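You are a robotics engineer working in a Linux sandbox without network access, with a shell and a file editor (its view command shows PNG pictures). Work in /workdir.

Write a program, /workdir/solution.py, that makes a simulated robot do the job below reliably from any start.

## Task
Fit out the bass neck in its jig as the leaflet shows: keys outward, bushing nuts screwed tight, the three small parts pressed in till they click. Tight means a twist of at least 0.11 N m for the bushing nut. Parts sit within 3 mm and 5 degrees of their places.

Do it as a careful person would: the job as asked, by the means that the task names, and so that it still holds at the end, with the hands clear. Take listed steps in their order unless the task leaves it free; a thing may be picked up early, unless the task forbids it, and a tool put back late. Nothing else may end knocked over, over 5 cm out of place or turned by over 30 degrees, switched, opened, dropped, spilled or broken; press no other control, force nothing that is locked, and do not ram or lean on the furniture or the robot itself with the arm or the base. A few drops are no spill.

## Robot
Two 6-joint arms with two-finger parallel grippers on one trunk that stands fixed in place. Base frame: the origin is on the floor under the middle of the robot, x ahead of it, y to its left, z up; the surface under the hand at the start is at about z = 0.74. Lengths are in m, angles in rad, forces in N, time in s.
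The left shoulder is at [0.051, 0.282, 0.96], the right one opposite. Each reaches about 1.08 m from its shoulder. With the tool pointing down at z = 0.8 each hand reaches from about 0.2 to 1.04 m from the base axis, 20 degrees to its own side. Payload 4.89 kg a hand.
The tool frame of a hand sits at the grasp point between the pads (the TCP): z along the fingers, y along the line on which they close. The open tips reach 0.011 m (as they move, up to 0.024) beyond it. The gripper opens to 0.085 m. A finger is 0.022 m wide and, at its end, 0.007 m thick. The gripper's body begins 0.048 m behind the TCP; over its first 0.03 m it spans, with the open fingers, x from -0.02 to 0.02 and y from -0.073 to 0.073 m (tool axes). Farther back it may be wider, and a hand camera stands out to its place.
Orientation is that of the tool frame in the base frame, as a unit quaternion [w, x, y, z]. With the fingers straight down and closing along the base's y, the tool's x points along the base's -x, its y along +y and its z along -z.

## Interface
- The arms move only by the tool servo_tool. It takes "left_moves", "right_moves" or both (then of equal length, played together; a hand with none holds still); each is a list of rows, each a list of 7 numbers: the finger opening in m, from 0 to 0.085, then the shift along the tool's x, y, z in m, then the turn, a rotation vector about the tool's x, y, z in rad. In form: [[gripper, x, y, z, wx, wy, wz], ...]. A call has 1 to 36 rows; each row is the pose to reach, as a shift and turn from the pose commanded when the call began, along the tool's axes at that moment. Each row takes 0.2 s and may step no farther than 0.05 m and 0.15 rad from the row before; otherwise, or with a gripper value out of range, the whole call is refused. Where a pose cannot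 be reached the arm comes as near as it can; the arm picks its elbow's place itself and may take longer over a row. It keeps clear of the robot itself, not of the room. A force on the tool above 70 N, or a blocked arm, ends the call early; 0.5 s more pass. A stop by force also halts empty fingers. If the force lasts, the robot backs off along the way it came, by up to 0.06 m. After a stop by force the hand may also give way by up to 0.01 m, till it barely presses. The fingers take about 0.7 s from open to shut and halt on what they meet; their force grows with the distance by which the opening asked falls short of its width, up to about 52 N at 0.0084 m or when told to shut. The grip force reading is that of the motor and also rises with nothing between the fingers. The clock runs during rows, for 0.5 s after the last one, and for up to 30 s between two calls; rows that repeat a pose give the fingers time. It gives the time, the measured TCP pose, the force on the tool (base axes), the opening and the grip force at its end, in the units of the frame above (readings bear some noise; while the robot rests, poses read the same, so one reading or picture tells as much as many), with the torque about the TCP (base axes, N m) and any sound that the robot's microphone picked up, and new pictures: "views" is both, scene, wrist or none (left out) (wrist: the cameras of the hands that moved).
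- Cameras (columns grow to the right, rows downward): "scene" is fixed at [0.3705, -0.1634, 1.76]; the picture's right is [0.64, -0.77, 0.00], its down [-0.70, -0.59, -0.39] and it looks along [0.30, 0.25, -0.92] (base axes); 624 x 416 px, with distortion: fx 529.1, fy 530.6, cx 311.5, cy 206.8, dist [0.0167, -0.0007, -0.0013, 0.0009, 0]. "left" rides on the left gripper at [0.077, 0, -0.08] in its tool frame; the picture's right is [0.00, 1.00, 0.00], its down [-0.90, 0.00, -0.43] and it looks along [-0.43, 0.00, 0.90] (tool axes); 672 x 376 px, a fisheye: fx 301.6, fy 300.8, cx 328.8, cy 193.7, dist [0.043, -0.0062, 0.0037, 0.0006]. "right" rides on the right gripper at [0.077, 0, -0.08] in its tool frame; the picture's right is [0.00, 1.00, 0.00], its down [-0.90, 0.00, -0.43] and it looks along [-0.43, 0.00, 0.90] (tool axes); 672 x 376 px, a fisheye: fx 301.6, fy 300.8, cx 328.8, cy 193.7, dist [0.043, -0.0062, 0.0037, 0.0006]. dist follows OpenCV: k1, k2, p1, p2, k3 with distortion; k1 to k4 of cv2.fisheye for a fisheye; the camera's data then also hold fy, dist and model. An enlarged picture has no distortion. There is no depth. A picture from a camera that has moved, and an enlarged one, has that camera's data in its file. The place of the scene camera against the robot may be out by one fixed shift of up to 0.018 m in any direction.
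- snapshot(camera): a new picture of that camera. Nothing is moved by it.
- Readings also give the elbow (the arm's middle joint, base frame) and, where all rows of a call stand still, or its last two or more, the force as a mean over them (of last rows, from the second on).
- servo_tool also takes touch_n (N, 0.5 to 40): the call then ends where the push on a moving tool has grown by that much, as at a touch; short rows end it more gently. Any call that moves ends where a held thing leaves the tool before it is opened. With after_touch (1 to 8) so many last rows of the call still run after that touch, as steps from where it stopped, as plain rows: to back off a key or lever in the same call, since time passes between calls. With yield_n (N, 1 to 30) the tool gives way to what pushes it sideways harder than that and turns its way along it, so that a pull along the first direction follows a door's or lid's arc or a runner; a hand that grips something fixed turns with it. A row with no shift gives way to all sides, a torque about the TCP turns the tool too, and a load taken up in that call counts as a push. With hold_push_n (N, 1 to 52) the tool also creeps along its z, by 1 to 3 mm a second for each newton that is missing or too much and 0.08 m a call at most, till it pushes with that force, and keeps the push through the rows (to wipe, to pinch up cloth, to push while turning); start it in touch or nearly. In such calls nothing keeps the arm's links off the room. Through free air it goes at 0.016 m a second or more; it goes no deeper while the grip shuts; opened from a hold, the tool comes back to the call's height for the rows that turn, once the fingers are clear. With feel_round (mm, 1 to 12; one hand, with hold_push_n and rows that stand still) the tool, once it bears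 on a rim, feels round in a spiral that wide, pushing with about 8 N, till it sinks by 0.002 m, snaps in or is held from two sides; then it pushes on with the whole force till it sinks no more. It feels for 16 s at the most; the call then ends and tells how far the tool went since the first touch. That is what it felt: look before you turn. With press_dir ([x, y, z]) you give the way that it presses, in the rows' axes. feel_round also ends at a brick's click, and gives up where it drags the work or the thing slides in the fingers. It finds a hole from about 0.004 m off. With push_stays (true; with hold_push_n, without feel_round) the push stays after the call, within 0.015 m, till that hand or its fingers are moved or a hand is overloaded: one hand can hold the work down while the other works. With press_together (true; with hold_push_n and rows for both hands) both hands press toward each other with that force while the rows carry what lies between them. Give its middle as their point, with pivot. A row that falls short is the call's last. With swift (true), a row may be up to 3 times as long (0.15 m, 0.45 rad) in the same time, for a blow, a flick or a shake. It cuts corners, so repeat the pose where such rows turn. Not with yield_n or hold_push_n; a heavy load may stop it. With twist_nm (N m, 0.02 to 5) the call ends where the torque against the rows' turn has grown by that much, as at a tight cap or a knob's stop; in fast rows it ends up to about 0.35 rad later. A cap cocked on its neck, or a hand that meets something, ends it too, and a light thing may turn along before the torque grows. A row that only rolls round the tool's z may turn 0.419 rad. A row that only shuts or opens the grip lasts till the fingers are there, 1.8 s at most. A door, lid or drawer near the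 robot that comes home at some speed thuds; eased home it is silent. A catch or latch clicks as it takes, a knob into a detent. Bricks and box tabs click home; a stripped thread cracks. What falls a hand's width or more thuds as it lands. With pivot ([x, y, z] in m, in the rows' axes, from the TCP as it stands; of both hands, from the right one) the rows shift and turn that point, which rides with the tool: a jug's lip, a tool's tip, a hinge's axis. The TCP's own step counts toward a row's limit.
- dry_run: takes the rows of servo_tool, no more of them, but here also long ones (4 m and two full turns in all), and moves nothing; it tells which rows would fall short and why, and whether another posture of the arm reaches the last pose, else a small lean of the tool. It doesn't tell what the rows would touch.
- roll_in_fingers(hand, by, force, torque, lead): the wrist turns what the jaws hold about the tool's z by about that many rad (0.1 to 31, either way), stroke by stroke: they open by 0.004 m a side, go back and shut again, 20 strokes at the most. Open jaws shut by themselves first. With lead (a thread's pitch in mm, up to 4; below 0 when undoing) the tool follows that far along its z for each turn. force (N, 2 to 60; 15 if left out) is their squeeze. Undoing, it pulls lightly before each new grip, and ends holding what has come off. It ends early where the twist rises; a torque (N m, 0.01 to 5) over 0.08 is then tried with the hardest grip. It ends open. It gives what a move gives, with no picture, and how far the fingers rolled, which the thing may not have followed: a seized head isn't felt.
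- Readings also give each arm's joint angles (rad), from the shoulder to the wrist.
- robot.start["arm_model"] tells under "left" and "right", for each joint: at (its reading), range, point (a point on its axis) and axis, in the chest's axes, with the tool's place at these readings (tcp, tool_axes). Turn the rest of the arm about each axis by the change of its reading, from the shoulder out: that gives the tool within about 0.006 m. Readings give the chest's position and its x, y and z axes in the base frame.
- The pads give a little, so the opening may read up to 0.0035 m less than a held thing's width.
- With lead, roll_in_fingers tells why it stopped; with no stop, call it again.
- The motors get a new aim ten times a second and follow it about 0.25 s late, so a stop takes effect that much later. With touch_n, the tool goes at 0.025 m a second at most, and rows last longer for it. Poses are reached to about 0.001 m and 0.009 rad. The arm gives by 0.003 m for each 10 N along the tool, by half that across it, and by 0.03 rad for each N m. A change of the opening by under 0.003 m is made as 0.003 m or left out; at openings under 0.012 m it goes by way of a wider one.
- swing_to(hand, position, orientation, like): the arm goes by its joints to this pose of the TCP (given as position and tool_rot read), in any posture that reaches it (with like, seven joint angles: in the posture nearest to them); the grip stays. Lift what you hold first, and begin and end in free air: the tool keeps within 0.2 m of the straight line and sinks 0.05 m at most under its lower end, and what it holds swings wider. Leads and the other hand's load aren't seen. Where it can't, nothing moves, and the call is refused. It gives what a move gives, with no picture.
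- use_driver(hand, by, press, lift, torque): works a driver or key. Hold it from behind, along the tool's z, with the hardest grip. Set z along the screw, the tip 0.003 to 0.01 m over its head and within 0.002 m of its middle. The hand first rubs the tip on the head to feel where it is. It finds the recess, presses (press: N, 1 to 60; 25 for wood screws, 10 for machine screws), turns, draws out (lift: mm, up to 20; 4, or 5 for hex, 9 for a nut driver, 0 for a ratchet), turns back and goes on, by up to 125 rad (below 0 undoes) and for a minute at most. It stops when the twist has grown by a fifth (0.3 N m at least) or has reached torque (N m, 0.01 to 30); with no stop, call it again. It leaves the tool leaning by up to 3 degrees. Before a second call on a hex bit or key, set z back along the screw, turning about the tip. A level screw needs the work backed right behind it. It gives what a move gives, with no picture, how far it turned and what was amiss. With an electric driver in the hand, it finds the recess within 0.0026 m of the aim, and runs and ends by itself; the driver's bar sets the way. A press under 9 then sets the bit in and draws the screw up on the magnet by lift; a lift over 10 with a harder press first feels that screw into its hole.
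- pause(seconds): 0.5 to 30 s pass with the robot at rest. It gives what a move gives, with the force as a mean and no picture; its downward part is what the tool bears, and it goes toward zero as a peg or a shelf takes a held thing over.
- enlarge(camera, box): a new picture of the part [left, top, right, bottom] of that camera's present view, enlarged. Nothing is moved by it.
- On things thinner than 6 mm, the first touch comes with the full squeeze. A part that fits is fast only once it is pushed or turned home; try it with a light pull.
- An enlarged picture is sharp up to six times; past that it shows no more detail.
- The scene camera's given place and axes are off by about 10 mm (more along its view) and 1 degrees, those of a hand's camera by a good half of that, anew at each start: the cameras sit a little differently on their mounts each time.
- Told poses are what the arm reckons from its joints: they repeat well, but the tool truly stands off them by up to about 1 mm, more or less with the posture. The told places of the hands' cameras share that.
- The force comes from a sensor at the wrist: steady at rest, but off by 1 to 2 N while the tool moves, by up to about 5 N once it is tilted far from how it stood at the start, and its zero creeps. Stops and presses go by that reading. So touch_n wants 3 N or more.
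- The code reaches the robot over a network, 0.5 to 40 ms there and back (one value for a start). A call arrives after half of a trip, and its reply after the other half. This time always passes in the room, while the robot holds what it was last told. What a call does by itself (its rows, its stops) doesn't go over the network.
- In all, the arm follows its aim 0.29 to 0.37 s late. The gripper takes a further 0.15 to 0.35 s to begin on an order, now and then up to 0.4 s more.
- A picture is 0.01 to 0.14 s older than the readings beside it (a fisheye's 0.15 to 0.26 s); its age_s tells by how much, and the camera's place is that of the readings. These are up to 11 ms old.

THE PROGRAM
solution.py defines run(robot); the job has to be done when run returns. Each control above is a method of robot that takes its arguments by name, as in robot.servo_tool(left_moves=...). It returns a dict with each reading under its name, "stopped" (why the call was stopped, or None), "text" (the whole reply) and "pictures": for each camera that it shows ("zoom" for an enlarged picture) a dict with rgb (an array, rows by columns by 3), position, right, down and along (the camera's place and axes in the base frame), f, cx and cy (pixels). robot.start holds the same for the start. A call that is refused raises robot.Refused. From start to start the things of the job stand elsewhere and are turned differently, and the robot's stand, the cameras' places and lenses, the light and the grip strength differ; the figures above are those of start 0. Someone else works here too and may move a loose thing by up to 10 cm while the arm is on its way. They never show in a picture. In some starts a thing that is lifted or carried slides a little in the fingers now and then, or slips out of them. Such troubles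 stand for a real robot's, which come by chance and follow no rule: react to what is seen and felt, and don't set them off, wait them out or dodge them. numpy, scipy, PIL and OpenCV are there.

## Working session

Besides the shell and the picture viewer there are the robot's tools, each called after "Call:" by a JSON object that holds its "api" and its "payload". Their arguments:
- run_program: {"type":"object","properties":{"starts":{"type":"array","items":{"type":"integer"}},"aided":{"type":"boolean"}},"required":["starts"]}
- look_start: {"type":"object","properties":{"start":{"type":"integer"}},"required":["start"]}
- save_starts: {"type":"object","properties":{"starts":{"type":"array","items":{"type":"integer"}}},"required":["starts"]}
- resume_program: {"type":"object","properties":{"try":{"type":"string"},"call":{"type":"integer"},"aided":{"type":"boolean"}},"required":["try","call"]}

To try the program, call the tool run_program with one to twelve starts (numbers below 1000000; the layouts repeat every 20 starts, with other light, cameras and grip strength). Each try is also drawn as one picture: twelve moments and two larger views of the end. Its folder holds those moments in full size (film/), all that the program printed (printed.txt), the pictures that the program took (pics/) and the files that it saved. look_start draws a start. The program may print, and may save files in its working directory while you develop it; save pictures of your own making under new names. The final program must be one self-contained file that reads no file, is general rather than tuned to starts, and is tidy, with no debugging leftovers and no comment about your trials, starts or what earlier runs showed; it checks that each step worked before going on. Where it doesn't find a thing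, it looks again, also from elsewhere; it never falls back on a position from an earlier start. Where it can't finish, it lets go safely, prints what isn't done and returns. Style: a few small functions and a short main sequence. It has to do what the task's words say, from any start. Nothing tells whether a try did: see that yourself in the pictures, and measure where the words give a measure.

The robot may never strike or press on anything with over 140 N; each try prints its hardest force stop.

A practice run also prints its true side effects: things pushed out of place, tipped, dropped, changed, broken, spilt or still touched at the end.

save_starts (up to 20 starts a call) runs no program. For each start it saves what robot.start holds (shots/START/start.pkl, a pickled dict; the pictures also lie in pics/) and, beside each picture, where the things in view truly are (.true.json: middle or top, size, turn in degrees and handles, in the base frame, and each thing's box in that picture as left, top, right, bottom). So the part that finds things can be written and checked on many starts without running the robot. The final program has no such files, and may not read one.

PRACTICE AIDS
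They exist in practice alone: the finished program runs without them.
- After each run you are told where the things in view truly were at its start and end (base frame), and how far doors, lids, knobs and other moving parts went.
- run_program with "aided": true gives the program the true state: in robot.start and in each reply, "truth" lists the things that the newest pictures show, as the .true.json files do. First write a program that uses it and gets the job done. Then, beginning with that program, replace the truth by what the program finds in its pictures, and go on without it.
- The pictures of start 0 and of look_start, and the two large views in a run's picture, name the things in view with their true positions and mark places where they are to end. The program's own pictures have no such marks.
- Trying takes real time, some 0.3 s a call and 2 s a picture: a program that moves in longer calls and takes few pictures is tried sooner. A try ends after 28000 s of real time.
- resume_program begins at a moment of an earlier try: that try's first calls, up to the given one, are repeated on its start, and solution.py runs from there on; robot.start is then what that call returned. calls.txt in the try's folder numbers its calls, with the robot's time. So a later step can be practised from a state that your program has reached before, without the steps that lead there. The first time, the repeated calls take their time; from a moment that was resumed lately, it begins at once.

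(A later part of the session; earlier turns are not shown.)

```bash
cd /workdir && cmp solution.py tmp/final_v3.py && echo same; sed -n 470,1000p solution.py
```

```text
same
# ---------------------------------------------------------------- hands

OPEN = 0.085
CRUISE = TABLE + 0.14


def aim(target, distance, yaw, lean):
    """The tool pose whose camera sees the target clear of the fingers, along yaw, leaning from the vertical."""
    sight = rot(yaw * Z) @ rot(-lean * Y) @ -Z
    R = tool_pose((0, 0, 0), yaw, lean - 0.22)[:3, :3]
    return pose(target - distance * sight - R @ CAMERA[:3, 3], R)


class Hand:
    """One arm with its gripper and camera. Its poses are in the frame that both hands share."""

    def __init__(self, robot, side):
        self.robot, self.side, self.reply = robot, side, robot.start
        model, turning = robot.start["arm_model"][side], [0, 1, 3, 4, 5, 6]
        chest = pose(robot.start["chest position"], np.array(robot.start["chest axes"]).T)
        self.joints = apply(chest, np.array(model["point"])[turning])
        self.axes = np.array(model["axis"])[turning] @ chest[:3, :3].T
        self.rest_angles = np.array(model["at"])[turning]
        self.rest = chest @ pose(model["tcp"], np.array(model["tool_axes"]).T)
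        self.sign = np.sign(self.joints[0, 1])
        self.world, self.mount = np.eye(4), np.zeros(6)
        self.terms = 0.1 * np.eye(6, 7)
        self.learn_offset(robot.start["pictures"][side])
        self.opening, self.commanded, self.load, self.heard = OPEN, self.told, None, ""

    def read(self, name):
        return np.array(self.reply[f"{self.side}_{name}"])

    @property
    def reading(self):
        return pose(self.read("position"), Rotation.from_quat(self.read("tool_rot")[[1, 2, 3, 0]]).as_matrix())

    def learn_offset(self, picture):
        """Of the camera's told offset from the reading, one part turns with the tool. Notes the other part."""
        T = self.reading
        self.terms = np.r_[self.terms, np.c_[np.eye(3), T[:3, :3], picture["position"] - apply(T, CAMERA[:3, 3])]]
        self.offset = np.linalg.lstsq(self.terms[:, :6], self.terms[:, 6], rcond=None)[0][:3]

    @property
    def told(self):
        return pose(self.offset) @ self.reading

    @property
    def T(self):
        return self.world @ self.told

    @property
    def width(self):
        return float(self.read("grip_width"))

    @property
    def holds(self):
        return self.width > self.opening + 2.5 * MM

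    def outward(self, T):
        """The level way from the shoulder to the wrist, with the tool at T."""
        return (T[:3, 3] - 0.26 * T[:3, 2] - self.joints[0]) * [1, 1, 0]

    def heading(self, T):
        """The direction in which the arm stands out to reach T."""
        out = self.outward(T)
        return bearing(out) + self.sign * np.arcsin(min(1, 0.133 / norm(out)))

    def coordinates(self, T):
        """Position, lean and yaw of T, the yaw counted as the last joint would turn."""
        lean = swing(-Z, T[:3, 2])
        yaw, heading = yaw_of(rot(-lean) @ T[:3, :3] @ DOWN), self.heading(T)
        return np.r_[T[:3, 3], lean, heading + wrap(yaw - heading)]

    def chain(self, angles):
        T, points, axes = np.eye(4), [], []
        for point, axis, R in zip(self.joints, self.axes, rot(self.axes * (angles - self.rest_angles)[:, None])):
            points.append(apply(T, point))
            axes.append(T[:3, :3] @ axis)
            T = T @ pose(point - R @ point, R)
        return T @ self.rest, np.array(points), np.array(axes)

    def reaches(self, T):
        """Tells whether the arm is at ease at T, with its wrist well away from the other arm."""
        heading = self.heading(T)
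        q = np.array([-self.sign * heading, 0.4, 1.6, 2.0, 1.57, self.sign * (self.coordinates(T)[6] - heading)])
        for _ in range(20):
            F, points, axes = self.chain(q)
            error = np.r_[T[:3, 3] - F[:3, 3], rotvec(T @ inv(F))]
            if abs(error).max() < 1e-3:
                apart = norm(points[3:, :2] - points[0, :2] * [1, -1], axis=1).min() > 0.38
                return apart and q[1] > -0.5 and 0.35 < q[2] < 2.78 and 0.4 < q[4] < 2.74 and abs(q[5]) < 2.9
            J = np.c_[np.cross(axes, F[:3, 3] - points), axes].T
            step = J.T @ np.linalg.solve(J @ J.T + 1e-4 * np.eye(6), error)
            q += step / max(1, 2 * abs(step).max())
        return False

    def play(self, path, **options):
        """Runs through the told poses of path; tells whether nothing stopped the hand."""
        while path:
            steps, last = [], self.commanded
            while path and len(steps) < 20:
                shares, change = max(np.divide(gap(last, path[0]), (0.047, 0.145))), inv(last) @ path[0]
                if shares > 1:
                    last = last @ pose(change[:3, 3] / np.ceil(shares), rot(rotvec(change) / np.ceil(shares)))
                else:
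                    last, path = path[0], path[1:]
                steps.append(inv(self.commanded) @ last)
            rows = [[float(v) for v in (self.opening, *T[:3, 3], *rotvec(T))] for T in steps]
            self.reply = self.robot.servo_tool(**{f"{self.side}_moves": rows}, views="none", **options)
            self.heard += str(self.reply.get("heard", ""))
            self.commanded = self.commanded @ steps[-1]
            distance, angle = gap(self.commanded, self.told)
            if self.reply["stopped"] or distance > 3 * MM or angle > 0.03:
                self.commanded = self.told
            if self.load and "left the tool" in str(self.reply["stopped"]):
                raise Trouble(f"the {self.load.thing.kind.name} has slipped out")
            if self.reply["stopped"]:
                return False
        return True

    def path(self, *goals, step=0.035):
        """Told poses that ease from one goal to the next, with the wrist kept off the shoulder."""
        poses, ends = [], [self.commanded, *(inv(self.world) @ goal for goal in goals)]
        for A, B in zip(ends, ends[1:]):
            a, b = self.coordinates(A), self.coordinates(B)
            turn = norm((b - a)[3:6]) + abs(b - a)[6]
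            count = int(np.ceil(1.5 * max(norm((b - a)[:3]) / step, turn / 0.14, 0.1)))
            t = np.arange(1, count + 1)[:, None] / count
            least = min(0.3, norm(self.outward(A)), norm(self.outward(B)))
            for c in a + (b - a) * t * t * (3 - 2 * t):
                T = pose(c[:3], rot(c[3:6]) @ rot(c[6] * Z) @ DOWN)
                poses.append(pose(self.outward(T) * max(0, least / norm(self.outward(T)) - 1)) @ T)
        return poses

    def move(self, *goals, step=0.035, rest=0, **options):
        path = self.path(*goals, step=step)
        return self.play(path + path[-1:] * rest, **options)

    def travel(self, goal, rest=2):
        """Goes to the goal above everything that lies on the bench."""
        here = self.world @ self.commanded
        if gap(here, goal)[0] < 0.03 and gap(here, goal)[1] < 0.2:
            return self.move(goal, rest=rest)
        way = [raised(T, max(0, CRUISE - T[2, 3])) for T in (here, goal)]
        return self.move(*way, goal, rest=rest)

    def skim(self, goal, lift_at):
        """Goes to the goal over one flat hump, no higher than lift_at asks for each pose on the straight way."""
        line = [self.commanded, *self.path(goal)]
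        heights = maximum_filter([T[2, 3] + max(0, lift_at(self.world @ T)) for T in line], 3)
        heights = np.minimum(np.maximum.accumulate(heights), np.maximum.accumulate(heights[::-1])[::-1])
        order = np.arange(len(line))
        heights = (heights - 0.015 * abs(order - order[:, None])).max(1)
        way = [raised(T, height - T[2, 3]) for T, height in zip(line, heights)]
        return self.move(self.world @ way[0]) and self.play(way[1:]) and self.move(goal, rest=2)

    def settle(self, goal, within=0.3 * MM):
        """Goes to the goal; the joints stick and slip, so it takes a few nudges to stand right over it."""
        self.move(goal, step=0.01, rest=2)
        for _ in range(8):
            miss = (goal[:3, 3] - self.T[:3, 3]) * [1, 1, 0]
            if norm(miss) < within:
                break
            self.play([pose(0.6 * miss) @ self.commanded] * 2)

    def rise(self, by, step=0.01, up=Z, **options):
        """Moves up or down from where the hand is aimed; tells whether nothing stopped it."""
        count = int(np.ceil(abs(by) / step + 1e-9))
        return self.play([pose(up * by * (k + 1) / count) @ self.commanded for k in range(count)], **options)

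    def touch_down(self, height, step=1.5 * MM, force=4, up=Z):
        """Goes down to a height; tells whether the hand met something on the way."""
        return not self.rise(height - self.T[2, 3], step, up, touch_n=force)

    def push(self, force):
        self.play([self.commanded] * 6, hold_push_n=force)
        self.commanded = self.told

    def roll(self, by, **options):
        """Turns what the fingers hold; tells whether it has come tight."""
        self.reply = self.robot.roll_in_fingers(hand=self.side, by=by, **options)
        self.opening, self.commanded = self.width, self.told
        return "rose to the torque" in str(self.reply["stopped"])

    def grip(self, opening):
        self.opening = float(np.clip(opening, 0, OPEN))
        self.play([self.commanded] * 4)

    def look(self, target, span):
        """An enlarged picture that takes in about span metres round the target."""
        lens = self.robot.start["pictures"][self.side]
        sight = apply(inv(self.T @ pose(self.mount[:3]) @ CAMERA), target)
        off = np.arctan2(norm(sight[:2]), sight[2])
        bent = off * (1 + lens["dist"] @ off ** np.array([2, 4, 6, 8]))
        middle = [lens["cx"], lens["cy"]] + lens["f"] * bent * sight[:2] / (norm(sight[:2]) + 1e-9)
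        size = np.array(lens["rgb"].shape[1::-1])
        half = np.clip(lens["f"] * np.arctan(span / 2 / norm(sight)), size[0] / 12, size[0] / 3) * np.array([1, 0.5])
        middle = np.clip(middle, half, size - half)
        box = [int(v) for v in (*(middle - half), *(middle + half))]
        picture = self.robot.enlarge(camera=self.side, box=box)["pictures"]["zoom"]
        self.learn_offset(picture)
        return View(picture, self)


# ---------------------------------------------------------------- the bench from above

CELL = 3 * MM
UPTURNED = pose(25 * MM * Z, rot(np.pi * X))


def plan(views, middle, half, others=()):
    """A level grid round a point, the edges that the views show on it, as complex numbers
    whose angle is twice that of the edge's normal, and their strength in any direction."""
    x, y = (np.arange(-round(reach / CELL) * 2, round(reach / CELL) * 2 + 1) * CELL / 2 for reach in half)
    grid = middle + np.stack([*np.meshgrid(x, y), np.zeros((len(y), len(x)))], -1)
    total = strength = count = 0
    for view in views:
        seen = view.shows(grid)
        seen[seen] = view.free(grid[seen], others)
        seen = cv2.erode(seen.astype(np.float32), np.ones((5, 5)))
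        image = view.sample(cv2.GaussianBlur(view.image, (0, 0), 0.5 * view.pixels_per_mm(middle)), grid)
        edges = np.sum((cv2.Sobel(image, -1, 1, 0, scale=0.25) + 1j * cv2.Sobel(image, -1, 0, 1, scale=0.25)) ** 2, 2)
        edges *= seen / (abs(edges) + 0.5)
        total, strength, count = total + edges, strength + abs(edges), count + seen
    return grid[::2, ::2], total / np.maximum(count, 1), strength / np.maximum(count, 1)


def spot(views, shape, middle, half, others, side=np.eye(4)):
    """Poses on the table at which the outline of a big thing, lying on one side, matches the views; the best first."""
    grid, edges, _ = plan(views, middle, half, others)
    edges = gaussian_filter(edges, 2)[::2, ::2]
    size = [fft.next_fast_len(n + round(shape.radius / CELL)) for n in edges.shape]
    spectrum, found = fft.fft2(edges, size), []
    points, spans = shape.edges(100 * side[2, :3])
    for yaw in np.radians(np.arange(0, 360, 2)):
        T = pose(R=rot(yaw * Z)) @ side @ pose(-shape.middle * [1, 1, 0])
        along, stamp = spans @ T[:2, :3].T @ [1, 1j], np.zeros(size, np.complex64)
        cells = np.round(apply(T, points) / CELL).astype(int)
        np.add.at(stamp, (cells[:, 1] % size[0], cells[:, 0] % size[1]), -along ** 2 / (abs(along) + 1e-9))
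        score = fft.ifft2(spectrum * fft.fft2(stamp).conj()).real[:len(edges), :edges.shape[1]]
        found.append((score.max(), pose([*grid.reshape(-1, 3)[score.argmax(), :2], TABLE]) @ T))
    return [T for _, T in ranked(found)]


def find_big(views, shape, middle, half, slack=LYING, others=()):
    """The evidence for a big thing within half of the middle, and its pose."""
    fits = [refine(views, shape, T, slack, (6, 4, 3, 2, 1.5, 1))
            for T in spot(views, shape, middle, half, others)[:6]]
    return ranked((evidence(views, shape, T, reach=1), T) for T in fits)[0]


def find_aslant(views, shape, middle, half, others):
    """The same for a long thing that may lie across others, and on its face."""
    fits = [(0, None)]
    for height, side in product((0.015, 0.04), (np.eye(4), UPTURNED)):
        T = raised(spot(views, shape, middle + height * Z, half, others, side)[0], height + 0.01)
        near = sorted(views, key=lambda view: -view.shows(apply(T, shape.cloud)).sum())[:8]
        for U in (T, turned(T, apply(T, shape.middle), np.pi * Z)):
            U = climb(near, shape, U, (8 * MM, 0.08, 0.03, 0.017), (2, 2, 1, 1, 0.5, 0.5))[1]
            U = refine(near, shape, U, ASLANT, (3, 3, 2, 2, 1.5, 1))
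            fits = ranked([*fits, (evidence(near, shape, U, reach=1), U)])
            if fits[0][0] > 0.65:
                return fits[0]
    return fits[0]


def calibrate(views, shape, guess):
    """The error of a camera's mount, and the pose of a level, fixed thing as that arm reckons it.
    Only views by a leaning hand can tell the height of the thing from that of the camera."""
    def misfits(x, found, slack):
        for view in views:
            view.place(np.eye(4), x[:6])
        T = guess @ pose(x[6:9], rot(x[9:]))
        return np.concatenate([view.misfit(T, *match[:3]) * match[3] for view, match in found] + [x / slack])

    x, poses = np.zeros(12), [scan([view], shape, [guess], square(0.024, 2 * MM))[0][1] for view in views]
    guess = levelled(guess)
    for reaches in ((6, 4, 3, 2, 1.5, 1), (3, 2, 1.5, 1), (1.5, 1)):
        fits = [(view, refine([view], shape, T, AFLOAT, reaches)) for view, T in zip(views, poses)]
        found = [(view, view.matches(shape, T, 2)) for view, T in fits if evidence([view], shape, T, reach=1) > 0.7]
        if len(found) < 4:
            raise Trouble("the jig's plate is not seen well enough to measure by")
        height = 2 * MM if any(view.tool[2, 2] > -0.9 for view, _ in found) else 0.01 * MM
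        terms = found, np.array([0.02] * 6 + [0.1, 0.1, height, 0.002, 0.002, 1])
        x = least_squares(misfits, x, x_scale=0.01, args=terms).x
        x = least_squares(misfits, x, x_scale=0.01, args=terms, loss="cauchy", f_scale=0.5).x
        misfits(x, *terms)
        poses = [guess @ pose(x[6:9], rot(x[9:]))] * len(views)
    return x[:6], poses[0]


# ---------------------------------------------------------------- the things on the bench

ROUND = range(0, 360, 30)
ROOM, HEADROOM = 4.5 * MM, 20 * MM
UPRIGHT, INVERTED = np.radians([15, 160])


@dataclass(eq=False)
class Kind:
    """A sort of thing, in millimetres and degrees.

    proof: the merit in close pictures at which it counts as seen
    lies: its ways to rest, each a tilt, the side that is down, and the range of yaws that look different
    hold: for fitting, its width between the pads and the height of the fingertips
    places, yaws: the places along its x axis that suit that hold, the best first, and the yaws of the tool
    turns: the yaws at which it may be seated
    pivot: for standing it up, the place along its z axis, how far the fingertips pass that place,
        and how far the hand leans
    entry: a shift along its base that sets it on the rim, how far over its seat it then stands,
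        and how far it sinks at least when it goes in
    """
    name: str
    shape: Shape
    count: int = 1
    proof: float = 0.9
    lies: tuple = ()
    hold: tuple = ()
    places: tuple = (0,)
    yaws: tuple = (0, 180)
    turns: tuple = (0,)
    pivot: tuple = ()
    entry: tuple = ()

    @property
    def is_round(self):
        return len(self.yaws) > 2

    def grips(self):
        """The poses of the tool, in the thing's frame, in which it is held for fitting, with their merits."""
        width, tips = np.multiply(self.hold, MM)
        for place, yaw in product(self.places, self.yaws):
            grip = tool_pose([place * MM, 0, tips + tip_reach(width)], np.radians(yaw))
            yield -0.02 * abs(place - self.places[0]), grip

    def rests(self, tilt, down, span):
        """The poses in which it rests in one way on the level z = 0, with its axis over the origin."""
        R = rot(np.radians(tilt) * Y) @ rot(-np.radians(down) * Z)
        T = pose([*-R[:2, 2] * min(self.shape.middle[2], 12 * MM), -(self.shape.points @ R[2]).min()], R)
        step = min(0.3, 4.5 * MM / norm(apply(T, self.shape.points)[:, :2], axis=1).max())
        return [pose(R=rot(yaw * Z)) @ T for yaw in np.arange(0, np.radians(span), step)]


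JIG = Kind("jig", jig_shape())
BOARD = Kind("parts board", board_shape())
NECK = Kind("bass neck", neck_shape(), hold=(46.3, 5), places=(195, 175, 215, 235, 155, 255))
HEAD = Kind("machine head", head_shape(), 4, 0.62, ((0, 0, 360), (102, 0, 360), (102, 180, 360), (100, -90, 360)),
            hold=(9.5, 26), yaws=ROUND, pivot=(33, 5, 17), entry=(-3.5, 6, 3))
NUT = Kind("bushing nut", nut_shape(), 4, 0.72,
           ((0, 0, 60), (180, 0, 60), (109, 0, 360), (99, 30, 360), (60, 0, 360), (60, 30, 360)),
           hold=(16, 7.5), yaws=range(30, 360, 60), turns=ROUND, pivot=(5, 3, 25), entry=(-3.5, 29.3, 20))
STRING_NUT = Kind("string nut", string_nut_shape(), 1, 0.9,
                  ((90, 0, 360), (0, 0, 180), (180, 0, 180), (90, 25, 360), (90, -25, 360)),
                  hold=(6, 7), yaws=(90, 270), turns=(0, 180), pivot=(5.5, 0, 10), entry=(3.5, 6.4, 5))
COVER = Kind("truss rod cover", cover_shape(), 1, 0.9,
             ((0, 0, 360), (180, 0, 360), (32, 90, 360), (32, -90, 360), (90, 97, 360), (90, -97, 360)),
             hold=(22, 4.5), places=(4,), pivot=(1, 1.5, 40), entry=(-3.5, 5, 1.2))
RETAINER = Kind("string retainer", retainer_shape(), 1, 0.85, ((0, 0, 1), (180, 0, 1), (90, 0, 360), (64, 0, 360)),
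                hold=(15.9, 10), yaws=ROUND, turns=ROUND, pivot=(15, 3, 29), entry=(-3.5, 8, 2))
PARTS = HEAD, NUT, STRING_NUT, COVER, RETAINER


@dataclass(eq=False)
class Thing:
    """A thing at its pose. Once it is in its seat, it tells the step, the hand and the grip that put it there."""
    kind: Kind
    T: np.ndarray
    step: object = None
    hand: Hand = None
    grip: np.ndarray = None
    done: bool = False

    @property
    def middle(self):
        return apply(self.T, self.kind.shape.middle)

    @property
    def core(self):
        return apply(self.T, self.kind.shape.middle * Z)

    @property
    def points(self):
        return apply(self.T, self.kind.shape.points)

    @property
    def cloud(self):
        return apply(self.T, self.kind.shape.cloud)

    @property
    def on_table(self):
        return self.T[2, 3] < TABLE + 4 * MM and tilt_of(self.T) < 0.04

    def distance(self, points):
        return self.kind.shape.distance(apply(inv(self.T), points))


class Bench:
    """Both hands, and what is known to lie before them."""

    def __init__(self, robot):
        self.hands = [Hand(robot, "left"), Hand(robot, "right")]
        self.things, self.ground = [], np.array([[0.0, 0.2], [0.0, -0.2]])
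        self.lost_at, self.sought_at, self.failed_at, self.vain_searches = {}, [], [], 0

    def add(self, thing):
        """Notes a thing. The ground between the things and from them to the robot is taken to be clear."""
        self.things.append(thing)
        points = np.r_[self.ground, thing.points[:, :2], thing.points[:, :2] * [0, 1]]
        self.ground = points[ConvexHull(points).vertices]

    def drop(self, thing):
        self.things.remove(thing)
        self.lost_at[thing.kind] = thing.middle

    def give_up(self, thing):
        """Forgets a thing that the fingers come for."""
        self.drop(thing)
        self.sought_at.append(thing.core)

    def all(self, kind):
        return [thing for thing in self.things if thing.kind is kind]

    def one(self, kind):
        return self.all(kind)[0]

    def loose(self, kinds):
        return [thing for thing in self.things if thing.kind in kinds and not thing.step]

    def used_for(self, step):
        return next((thing for thing in self.things if thing.step is step), None)

    def solids(self, near, *but, within=0.12):
        """The shapes and poses of the things near a point."""
        return [(t.kind.shape, t.T) for t in self.things
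                if t not in but and norm(t.middle - near) < t.kind.shape.radius + within]

    def levels(self, near):
        """The heights of the tops on which a part at this place may rest."""
        heights, tops = TABLE + np.arange(0, 0.06, 0.5 * MM), set()
        for place in near[:2] + np.r_[ring(0.012, corners=8), [[0, 0]]]:
            column = np.c_[np.tile(place, (len(heights), 1)), heights - 0.25 * MM]
            inside = np.any([t.distance(column) < 0 for t in self.things if t.kind not in PARTS], axis=0)
            tops.add(heights[inside].max(initial=TABLE))
        return sorted(tops)

    def clearance(self, T, opening, *but):
        """The least gap between a hand at T and the things, up to 2 cm."""
        hand = hand_shape(round(opening / MM), whole=True)
        points = apply(T, hand.cloud)
        gaps = [0.02, 4 * (points[:, 2].min() - TABLE)]
        for shape, place in self.solids(T[:3, 3], *but, within=0.2):
            local = apply(inv(place), points)
            local = local[np.all((local > shape.points.min(0) - 0.02) & (local < shape.points.max(0) + 0.02), 1)]
            if len(local):
                gaps += [shape.distance(local, 4).min(), hand.distance(apply(inv(T) @ place, shape.points), 4).min()]
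        return min(gaps)

    def beyond(self, points):
        """How far each point lies outside the known ground."""
        fence = ConvexHull(self.ground).equations
        return (points[:, :2] @ fence[:, :2].T + fence[:, 2]).max(1)

    def exposure(self, T, opening=OPEN):
        """How far a hand at T stands out over unknown ground. Tall things stand only behind the jig, leaning back."""
        points = apply(T, hand_shape(round(opening / MM), whole=True).points)
        out, height = self.beyond(points), points[:, 2] - TABLE
        behind = points[:, 0] - self.one(JIG).points[:, 0].max()
        return (np.where(height > 0.1, np.minimum(out, behind), out) - 0.3 * height).max()

    def headroom(self, hand):
        """A function that tells how far the hand at a pose has to rise for its sagging load to clear the things."""
        def cells(points):
            return tuple(np.round(points[:, :2] / 0.01).astype(int).T)

        def lift_at(T):
            points = apply(T, carried)
            unknown = TABLE + 0.06 * (incomplete | (self.beyond(points) > 0.04))
            return (np.maximum(relief[cells(points)], unknown) + sag - points[:, 2]).max() + HEADROOM

        body = hand_shape(round(hand.width / MM), whole=True).cloud
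        load = apply(hand.load.held, hand.load.thing.kind.shape.cloud)
        carried, sag = np.r_[body, load], np.r_[np.zeros(len(body)), 0.11 * norm(load, axis=1)]
        incomplete = sum(kind.count - len(self.all(kind)) for kind in (NECK, *PARTS)) > 1
        cloud = np.concatenate([thing.cloud for thing in self.things])
        relief = np.zeros((300, 300))
        np.maximum.at(relief, cells(cloud), cloud[:, 2])
        relief = maximum_filter(relief, 5, mode="wrap")
        return lift_at

    def ease(self, hand, T, opening, *but):
        """How well a pose suits a hand, as a number up to 0; minus infinity where it will not do."""
        room = self.clearance(T, opening, *but)
        if room < 0.8 * MM or not hand.reaches(T):
            return -np.inf
        twist, across = hand.coordinates(T)[6] - hand.heading(T), -hand.sign * T[1, 3]
        failures = sum(np.all(np.less(gap(T, U), (0.01, 0.2))) for U in self.failed_at)
        return (200 * min(room - ROOM, 0) - 2500 * max(0, self.exposure(T, opening) - 0.005) ** 2
                - 0.03 * twist ** 2 - 0.5 * max(0, across) - 2 * failures)

    def nearest_first(self, point):
        return self.hands[::1 if point[1] > -0.05 else -1]

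    def park(self, hand):
        home = tool_pose([0.42, 0.6 * hand.sign, 1.05])
        if gap(hand.T, home)[0] > 0.02:
            hand.travel(home, rest=0)

    def go(self, hand, goal):
        """Takes a hand to a pose, with the other one out of its way. A load is carried low."""
        self.park(self.hands[hand is self.hands[0]])
        free = hand.skim(goal, self.headroom(hand)) if hand.load else hand.travel(goal)
        if free and gap(hand.T, goal)[0] > 3 * MM:
            free = hand.move(goal, rest=2)
        if not free or gap(hand.T, goal)[0] > 4 * MM:
            raise Trouble(f"the {hand.side} hand has not got to where it should")


def attempt(bench, do, *args):
    """Does something; tells whether it went without trouble."""
    try:
        do(bench, *args)
        return True
    except Exception as trouble:
        print(f"Trouble: {trouble}")
        return False


# ---------------------------------------------------------------- finding

LIKELY, SURE, DOUBT = 0.85, 1.0, 0.2
```

View /workdir/runs/043_start145/film.png

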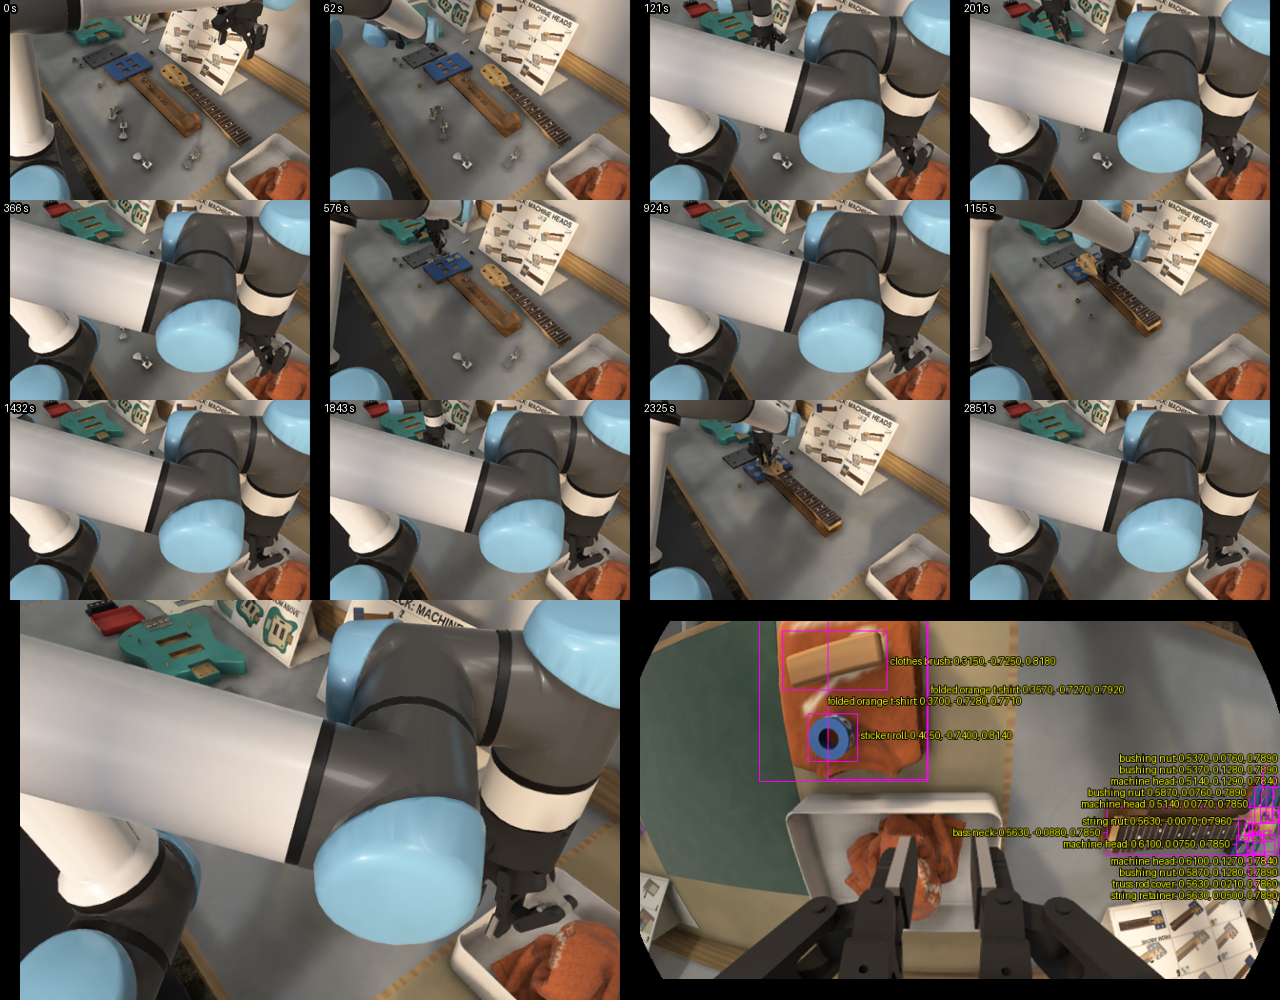

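Call:
{"api": "run_program", "payload": {"starts": [148,149,150,152,153,154]}}

```text
start 148: the program ran to its end; ended at 2326 s after 1132 calls; force stops 0; side effects: none; picture: runs/044_start148/film.png
truly, at the start (base frame, m): bass neck middle [0.719, -0.265, 0.752], turned -91.0 degrees; machine head middle [0.728, 0.087, 0.766], turned -47.0 degrees; machine head middle [0.412, -0.168, 0.766], turned 25.0 degrees; machine head middle [0.328, -0.248, 0.766], turned 111.0 degrees; machine head middle [0.45, -0.452, 0.766], turned 151.0 degrees; bushing nut middle [0.373, 0.08, 0.748], turned -167.0 degrees; bushing nut middle [0.419, 0.248, 0.748], turned -159.0 degrees; bushing nut middle [0.473, 0.274, 0.748], turned -139.0 degrees; bushing nut middle [0.409, 0.155, 0.748], turned 88.0 degrees; string nut middle [0.423, -0.043, 0.743], turned -12.0 degrees; truss rod cover middle [0.756, 0.181, 0.744], turned 102.0 degrees; string retainer middle [0.476, -0.084, 0.749], turned -64.0 degrees; parts board middle [0.545, 0.195, 0.749], turned -90.0 degrees; bass body middle [0.586, 0.477, 0.767], turned -90.0 degrees; bass neck leaflet middle [0.87, -0.129, 0.879], turned -89.0 degrees; bass body leaflet middle [0.874, 0.47, 0.879], turned -90.0 degrees
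truly, at the end (base frame, m): bass neck middle [0.563, -0.139, 0.785], turned -90.0 degrees; machine head middle [0.61, 0.077, 0.784], turned -91.0 degrees; machine head middle [0.514, 0.079, 0.784], turned 88.0 degrees; machine head middle [0.61, 0.025, 0.785], turned -92.0 degrees; machine head middle [0.514, 0.027, 0.785], turned 88.0 degrees; bushing nut middle [0.537, 0.078, 0.789], turned 169.0 degrees; bushing nut middle [0.537, 0.026, 0.789], turned 165.0 degrees; bushing nut middle [0.587, 0.026, 0.789], turned 106.0 degrees; bushing nut middle [0.587, 0.078, 0.789], turned 50.0 degrees; string nut middle [0.562, -0.057, 0.796], turned 90.0 degrees; truss rod cover middle [0.562, -0.029, 0.786], turned -90.0 degrees; string retainer middle [0.562, 0.0, 0.789], turned -93.0 degrees; sticker roll middle [0.405, -0.79, 0.814], turned -90.0 degrees; clothes brush middle [0.315, -0.775, 0.818], turned -82.0 degrees; folded orange t-shirt middle [0.357, -0.777, 0.792], turned -90.0 degrees; folded orange t-shirt middle [0.37, -0.778, 0.771], turned -89.0 degrees
The neck is fitted out.

start 149: the program ran to its end; ended at 2299 s after 963 calls; force stops 0; side effects: none; picture: runs/044_start149/film.png
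truly, at the start (base frame, m): bass neck middle [0.73, -0.213, 0.752], turned -90.0 degrees; machine head middle [0.371, 0.225, 0.766], turned -35.0 degrees; machine head middle [0.442, 0.121, 0.766], turned -165.0 degrees; machine head middle [0.499, -0.177, 0.766], turned -14.0 degrees; machine head middle [0.395, -0.096, 0.766], turned 69.0 degrees; bushing nut middle [0.673, 0.298, 0.76], turned -138.0 degrees; bushing nut middle [0.501, 0.21, 0.748], turned 10.0 degrees; bushing nut middle [0.743, 0.332, 0.748], turned 149.0 degrees; bushing nut middle [0.54, 0.003, 0.748], turned 91.0 degrees; string nut middle [0.795, 0.231, 0.743], turned -4.0 degrees; truss rod cover middle [0.761, 0.117, 0.744], turned -28.0 degrees; string retainer middle [0.808, -0.073, 0.749], turned -24.0 degrees; parts board middle [0.586, 0.299, 0.749], turned -92.0 degrees; bass body leaflet middle [0.924, 0.57, 0.879], turned -90.0 degrees; bass body middle [0.636, 0.577, 0.767], turned -90.0 degrees; bass neck leaflet middle [0.941, -0.067, 0.879], turned -91.0 degrees
truly, at the end (base frame, m): bass neck middle [0.613, -0.038, 0.785], turned -90.0 degrees; machine head middle [0.564, 0.179, 0.784], turned 88.0 degrees; machine head middle [0.66, 0.177, 0.784], turned -92.0 degrees; machine head middle [0.564, 0.127, 0.785], turned 88.0 degrees; machine head middle [0.66, 0.125, 0.785], turned -93.0 degrees; bushing nut middle [0.637, 0.178, 0.789], turned -163.0 degrees; bushing nut middle [0.587, 0.178, 0.789], turned 17.0 degrees; bushing nut middle [0.587, 0.126, 0.789], turned 47.0 degrees; bushing nut middle [0.637, 0.126, 0.789], turned 75.0 degrees; string nut middle [0.613, 0.043, 0.796], turned -90.0 degrees; truss rod cover middle [0.613, 0.071, 0.786], turned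 -90.0 degrees; string retainer middle [0.613, 0.1, 0.789], turned -30.0 degrees; clothes brush middle [0.365, -0.675, 0.818], turned -82.0 degrees; sticker roll middle [0.455, -0.69, 0.814], turned -90.0 degrees; folded orange t-shirt middle [0.407, -0.677, 0.792], turned -90.0 degrees; folded orange t-shirt middle [0.411, -0.675, 0.75], turned -91.0 degrees
The neck is fitted out.

start 150: the program ran to its end; ended at 2210 s after 918 calls; force stops 0; side effects: none; picture: runs/044_start150/film.png
truly, at the start (base frame, m): bass neck middle [0.748, -0.2, 0.752], turned -93.0 degrees; machine head middle [0.51, -0.046, 0.766], turned 151.0 degrees; machine head middle [0.504, -0.214, 0.766], turned -148.0 degrees; machine head middle [0.386, -0.262, 0.766], turned -110.0 degrees; machine head middle [0.489, -0.463, 0.766], turned -44.0 degrees; bushing nut middle [0.447, 0.132, 0.748], turned 103.0 degrees; bushing nut middle [0.782, 0.102, 0.748], turned 158.0 degrees; bushing nut middle [0.611, 0.155, 0.76], turned -20.0 degrees; bushing nut middle [0.736, 0.242, 0.748], turned 6.0 degrees; string nut middle [0.449, 0.044, 0.743], turned -5.0 degrees; truss rod cover middle [0.334, 0.203, 0.744], turned 166.0 degrees; string retainer middle [0.349, 0.121, 0.749], turned 126.0 degrees; parts board middle [0.588, 0.204, 0.749], turned -89.0 degrees; bass body middle [0.636, 0.478, 0.767], turned -90.0 degrees; bass neck leaflet middle [0.926, -0.204, 0.879], turned -95.0 degrees
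truly, at the end (base frame, m): bass neck middle [0.612, -0.139, 0.785], turned -90.0 degrees; machine head middle [0.66, 0.077, 0.784], turned -92.0 degrees; machine head middle [0.564, 0.079, 0.784], turned 88.0 degrees; machine head middle [0.66, 0.025, 0.785], turned -93.0 degrees; machine head middle [0.564, 0.027, 0.785], turned 88.0 degrees; bushing nut middle [0.587, 0.078, 0.789], turned 104.0 degrees; bushing nut middle [0.637, 0.026, 0.789], turned 104.0 degrees; bushing nut middle [0.637, 0.078, 0.789], turned -78.0 degrees; bushing nut middle [0.587, 0.026, 0.789], turned -75.0 degrees; string nut middle [0.612, -0.057, 0.796], turned 90.0 degrees; truss rod cover middle [0.612, -0.029, 0.786], turned -90.0 degrees; string retainer middle [0.612, 0.0, 0.789], turned 121.0 degrees; clothes brush middle [0.365, -0.775, 0.818], turned -82.0 degrees; sticker roll middle [0.455, -0.79, 0.814], turned -90.0 degrees; folded orange t-shirt middle [0.407, -0.777, 0.792], turned -90.0 degrees; folded orange t-shirt middle [0.42, -0.778, 0.771], turned -89.0 degrees
The neck is fitted out.

start 152: the program ran to its end; ended at 2578 s after 1047 calls; force stops 0; side effects: none; picture: runs/044_start152/film.png
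truly, at the start (base frame, m): bass neck middle [0.8, -0.173, 0.752], turned -85.0 degrees; machine head middle [0.397, 0.278, 0.766], turned 99.0 degrees; machine head middle [0.421, -0.175, 0.766], turned -144.0 degrees; machine head middle [0.593, -0.088, 0.766], turned -16.0 degrees; machine head middle [0.515, 0.016, 0.766], turned -27.0 degrees; bushing nut middle [0.599, 0.231, 0.748], turned -16.0 degrees; bushing nut middle [0.494, 0.209, 0.748], turned -48.0 degrees; bushing nut middle [0.661, -0.071, 0.76], turned -174.0 degrees; bushing nut middle [0.808, 0.127, 0.748], turned -6.0 degrees; string nut middle [0.409, 0.328, 0.743], turned 80.0 degrees; truss rod cover middle [0.87, 0.162, 0.744], turned -61.0 degrees; string retainer middle [0.861, 0.294, 0.749], turned -107.0 degrees; parts board middle [0.632, 0.313, 0.749], turned -95.0 degrees; bass body middle [0.686, 0.577, 0.767], turned -90.0 degrees; bass neck leaflet middle [0.98, -0.103, 0.879], turned -87.0 degrees
truly, at the end (base frame, m): bass neck middle [0.663, -0.038, 0.785], turned -90.0 degrees; machine head middle [0.614, 0.179, 0.784], turned 88.0 degrees; machine head middle [0.614, 0.127, 0.785], turned 88.0 degrees; machine head middle [0.71, 0.125, 0.785], turned -93.0 degrees; machine head middle [0.71, 0.177, 0.784], turned -92.0 degrees; bushing nut middle [0.687, 0.126, 0.789], turned 76.0 degrees; bushing nut middle [0.637, 0.178, 0.789], turned -45.0 degrees; bushing nut middle [0.637, 0.126, 0.789], turned 166.0 degrees; bushing nut middle [0.687, 0.178, 0.789], turned 15.0 degrees; string nut middle [0.662, 0.044, 0.796], turned -90.0 degrees; truss rod cover middle [0.662, 0.072, 0.786], turned -89.0 degrees; string retainer middle [0.662, 0.1, 0.789], turned -152.0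 degrees; clothes brush middle [0.415, -0.675, 0.818], turned -82.0 degrees; sticker roll middle [0.505, -0.69, 0.814], turned -90.0 degrees; folded orange t-shirt middle [0.457, -0.677, 0.792], turned -90.0 degrees; folded orange t-shirt middle [0.47, -0.678, 0.771], turned -89.0 degrees
Trouble: the machine head is not where it was
The neck is fitted out.

start 153: the program ran to its end; ended at 2180 s after 890 calls; force stops 0; side effects: none; picture: runs/044_start153/film.png
truly, at the start (base frame, m): bass neck middle [0.794, -0.236, 0.752], turned -90.0 degrees; machine head middle [0.549, 0.035, 0.766], turned -118.0 degrees; machine head middle [0.499, -0.158, 0.766], turned 6.0 degrees; machine head middle [0.45, -0.267, 0.766], turned 138.0 degrees; machine head middle [0.531, -0.351, 0.766], turned -109.0 degrees; bushing nut middle [0.519, 0.22, 0.748], turned -119.0 degrees; bushing nut middle [0.488, 0.102, 0.748], turned 70.0 degrees; bushing nut middle [0.724, 0.287, 0.76], turned -104.0 degrees; bushing nut middle [0.81, 0.152, 0.748], turned -123.0 degrees; string nut middle [0.46, 0.159, 0.743], turned -142.0 degrees; truss rod cover middle [0.797, 0.063, 0.744], turned -108.0 degrees; string retainer middle [0.86, 0.211, 0.749], turned 92.0 degrees; parts board middle [0.643, 0.264, 0.749], turned -91.0 degrees; orange t-shirt middle [0.728, -0.676, 0.776], its own corners (two of the hem, then the upper outer ends) [[0.649, -0.68, 0.745], [0.721, -0.672, 0.745], [0.777, -0.774, 0.745], [0.673, -0.599, 0.745]], the middle of its top edge [0.812, -0.699, 0.749], 21% lying open; white tub middle [0.725, -0.685, 0.775], turned -90.0 degrees; sticker roll middle [0.505, -0.74, 0.814], turned -90.0 degrees
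truly, at the end (base frame, m): bass neck middle [0.663, -0.088, 0.785], turned -90.0 degrees; machine head middle [0.71, 0.127, 0.784], turned -93.0 degrees; machine head middle [0.614, 0.129, 0.784], turned 88.0 degrees; machine head middle [0.71, 0.075, 0.785], turned -93.0 degrees; machine head middle [0.614, 0.077, 0.785], turned 87.0 degrees; bushing nut middle [0.637, 0.128, 0.789], turned -134.0 degrees; bushing nut middle [0.687, 0.076, 0.789], turned 45.0 degrees; bushing nut middle [0.637, 0.076, 0.789], turned -137.0 degrees; bushing nut middle [0.687, 0.128, 0.789], turned -104.0 degrees; string nut middle [0.663, -0.006, 0.796], turned -90.0 degrees; truss rod cover middle [0.663, 0.022, 0.786], turned -90.0 degrees; string retainer middle [0.662, 0.05, 0.789], turned 63.0 degrees; clothes brush middle [0.415, -0.725, 0.818], turned -82.0 degrees; sticker roll middle [0.505, -0.74, 0.814], turned -90.0 degrees; folded orange t-shirt middle [0.457, -0.727, 0.792], turned -90.0 degrees; folded orange t-shirt middle [0.47, -0.728, 0.771], turned -89.0 degrees
The neck is fitted out.

start 154: the program ran to its end; ended at 2644 s after 1091 calls; force stops 0; side effects: none; picture: runs/044_start154/film.png
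truly, at the start (base frame, m): bass neck middle [0.79, -0.339, 0.752], turned -97.0 degrees; machine head middle [0.399, 0.04, 0.766], turned 52.0 degrees; machine head middle [0.571, -0.373, 0.766], turned 123.0 degrees; machine head middle [0.439, -0.405, 0.766], turned 55.0 degrees; machine head middle [0.594, -0.511, 0.766], turned 118.0 degrees; bushing nut middle [0.771, 0.031, 0.748], turned 18.0 degrees; bushing nut middle [0.521, 0.108, 0.75], turned 134.0 degrees; bushing nut middle [0.656, -0.177, 0.76], turned 23.0 degrees; bushing nut middle [0.506, -0.082, 0.748], turned -144.0 degrees; string nut middle [0.697, 0.183, 0.755], turned 105.0 degrees; truss rod cover middle [0.869, 0.029, 0.744], turned 135.0 degrees; string retainer middle [0.45, -0.123, 0.749], turned -156.0 degrees; parts board middle [0.634, 0.137, 0.749], turned -91.0 degrees; orange t-shirt middle [0.728, -0.776, 0.776], its own corners (two of the hem, then the upper outer ends) [[0.649, -0.781, 0.745], [0.721, -0.772, 0.745], [0.777, -0.874, 0.745], [0.673, -0.699, 0.745]], the middle of its top edge [0.812, -0.799, 0.749], 21% lying open
truly, at the end (base frame, m): bass neck middle [0.663, -0.188, 0.785], turned -90.0 degrees; machine head middle [0.71, 0.027, 0.784], turned -92.0 degrees; machine head middle [0.614, 0.029, 0.784], turned 88.0 degrees; machine head middle [0.71, -0.025, 0.785], turned -92.0 degrees; machine head middle [0.614, -0.023, 0.785], turned 88.0 degrees; bushing nut middle [0.687, 0.028, 0.789], turned -16.0 degrees; bushing nut middle [0.637, -0.024, 0.789], turned -78.0 degrees; bushing nut middle [0.687, -0.024, 0.789], turned -15.0 degrees; bushing nut middle [0.637, 0.028, 0.789], turned -135.0 degrees; string nut middle [0.663, -0.107, 0.796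], turned 90.0 degrees; truss rod cover middle [0.663, -0.078, 0.786], turned -91.0 degrees; string retainer middle [0.663, -0.05, 0.789], turned -169.0 degrees; clothes brush middle [0.415, -0.825, 0.818], turned -82.0 degrees; folded orange t-shirt middle [0.457, -0.827, 0.792], turned -90.0 degrees; sticker roll middle [0.505, -0.84, 0.814], turned -90.0 degrees; folded orange t-shirt middle [0.47, -0.828, 0.771], turned -89.0 degrees
The neck is fitted out.
```

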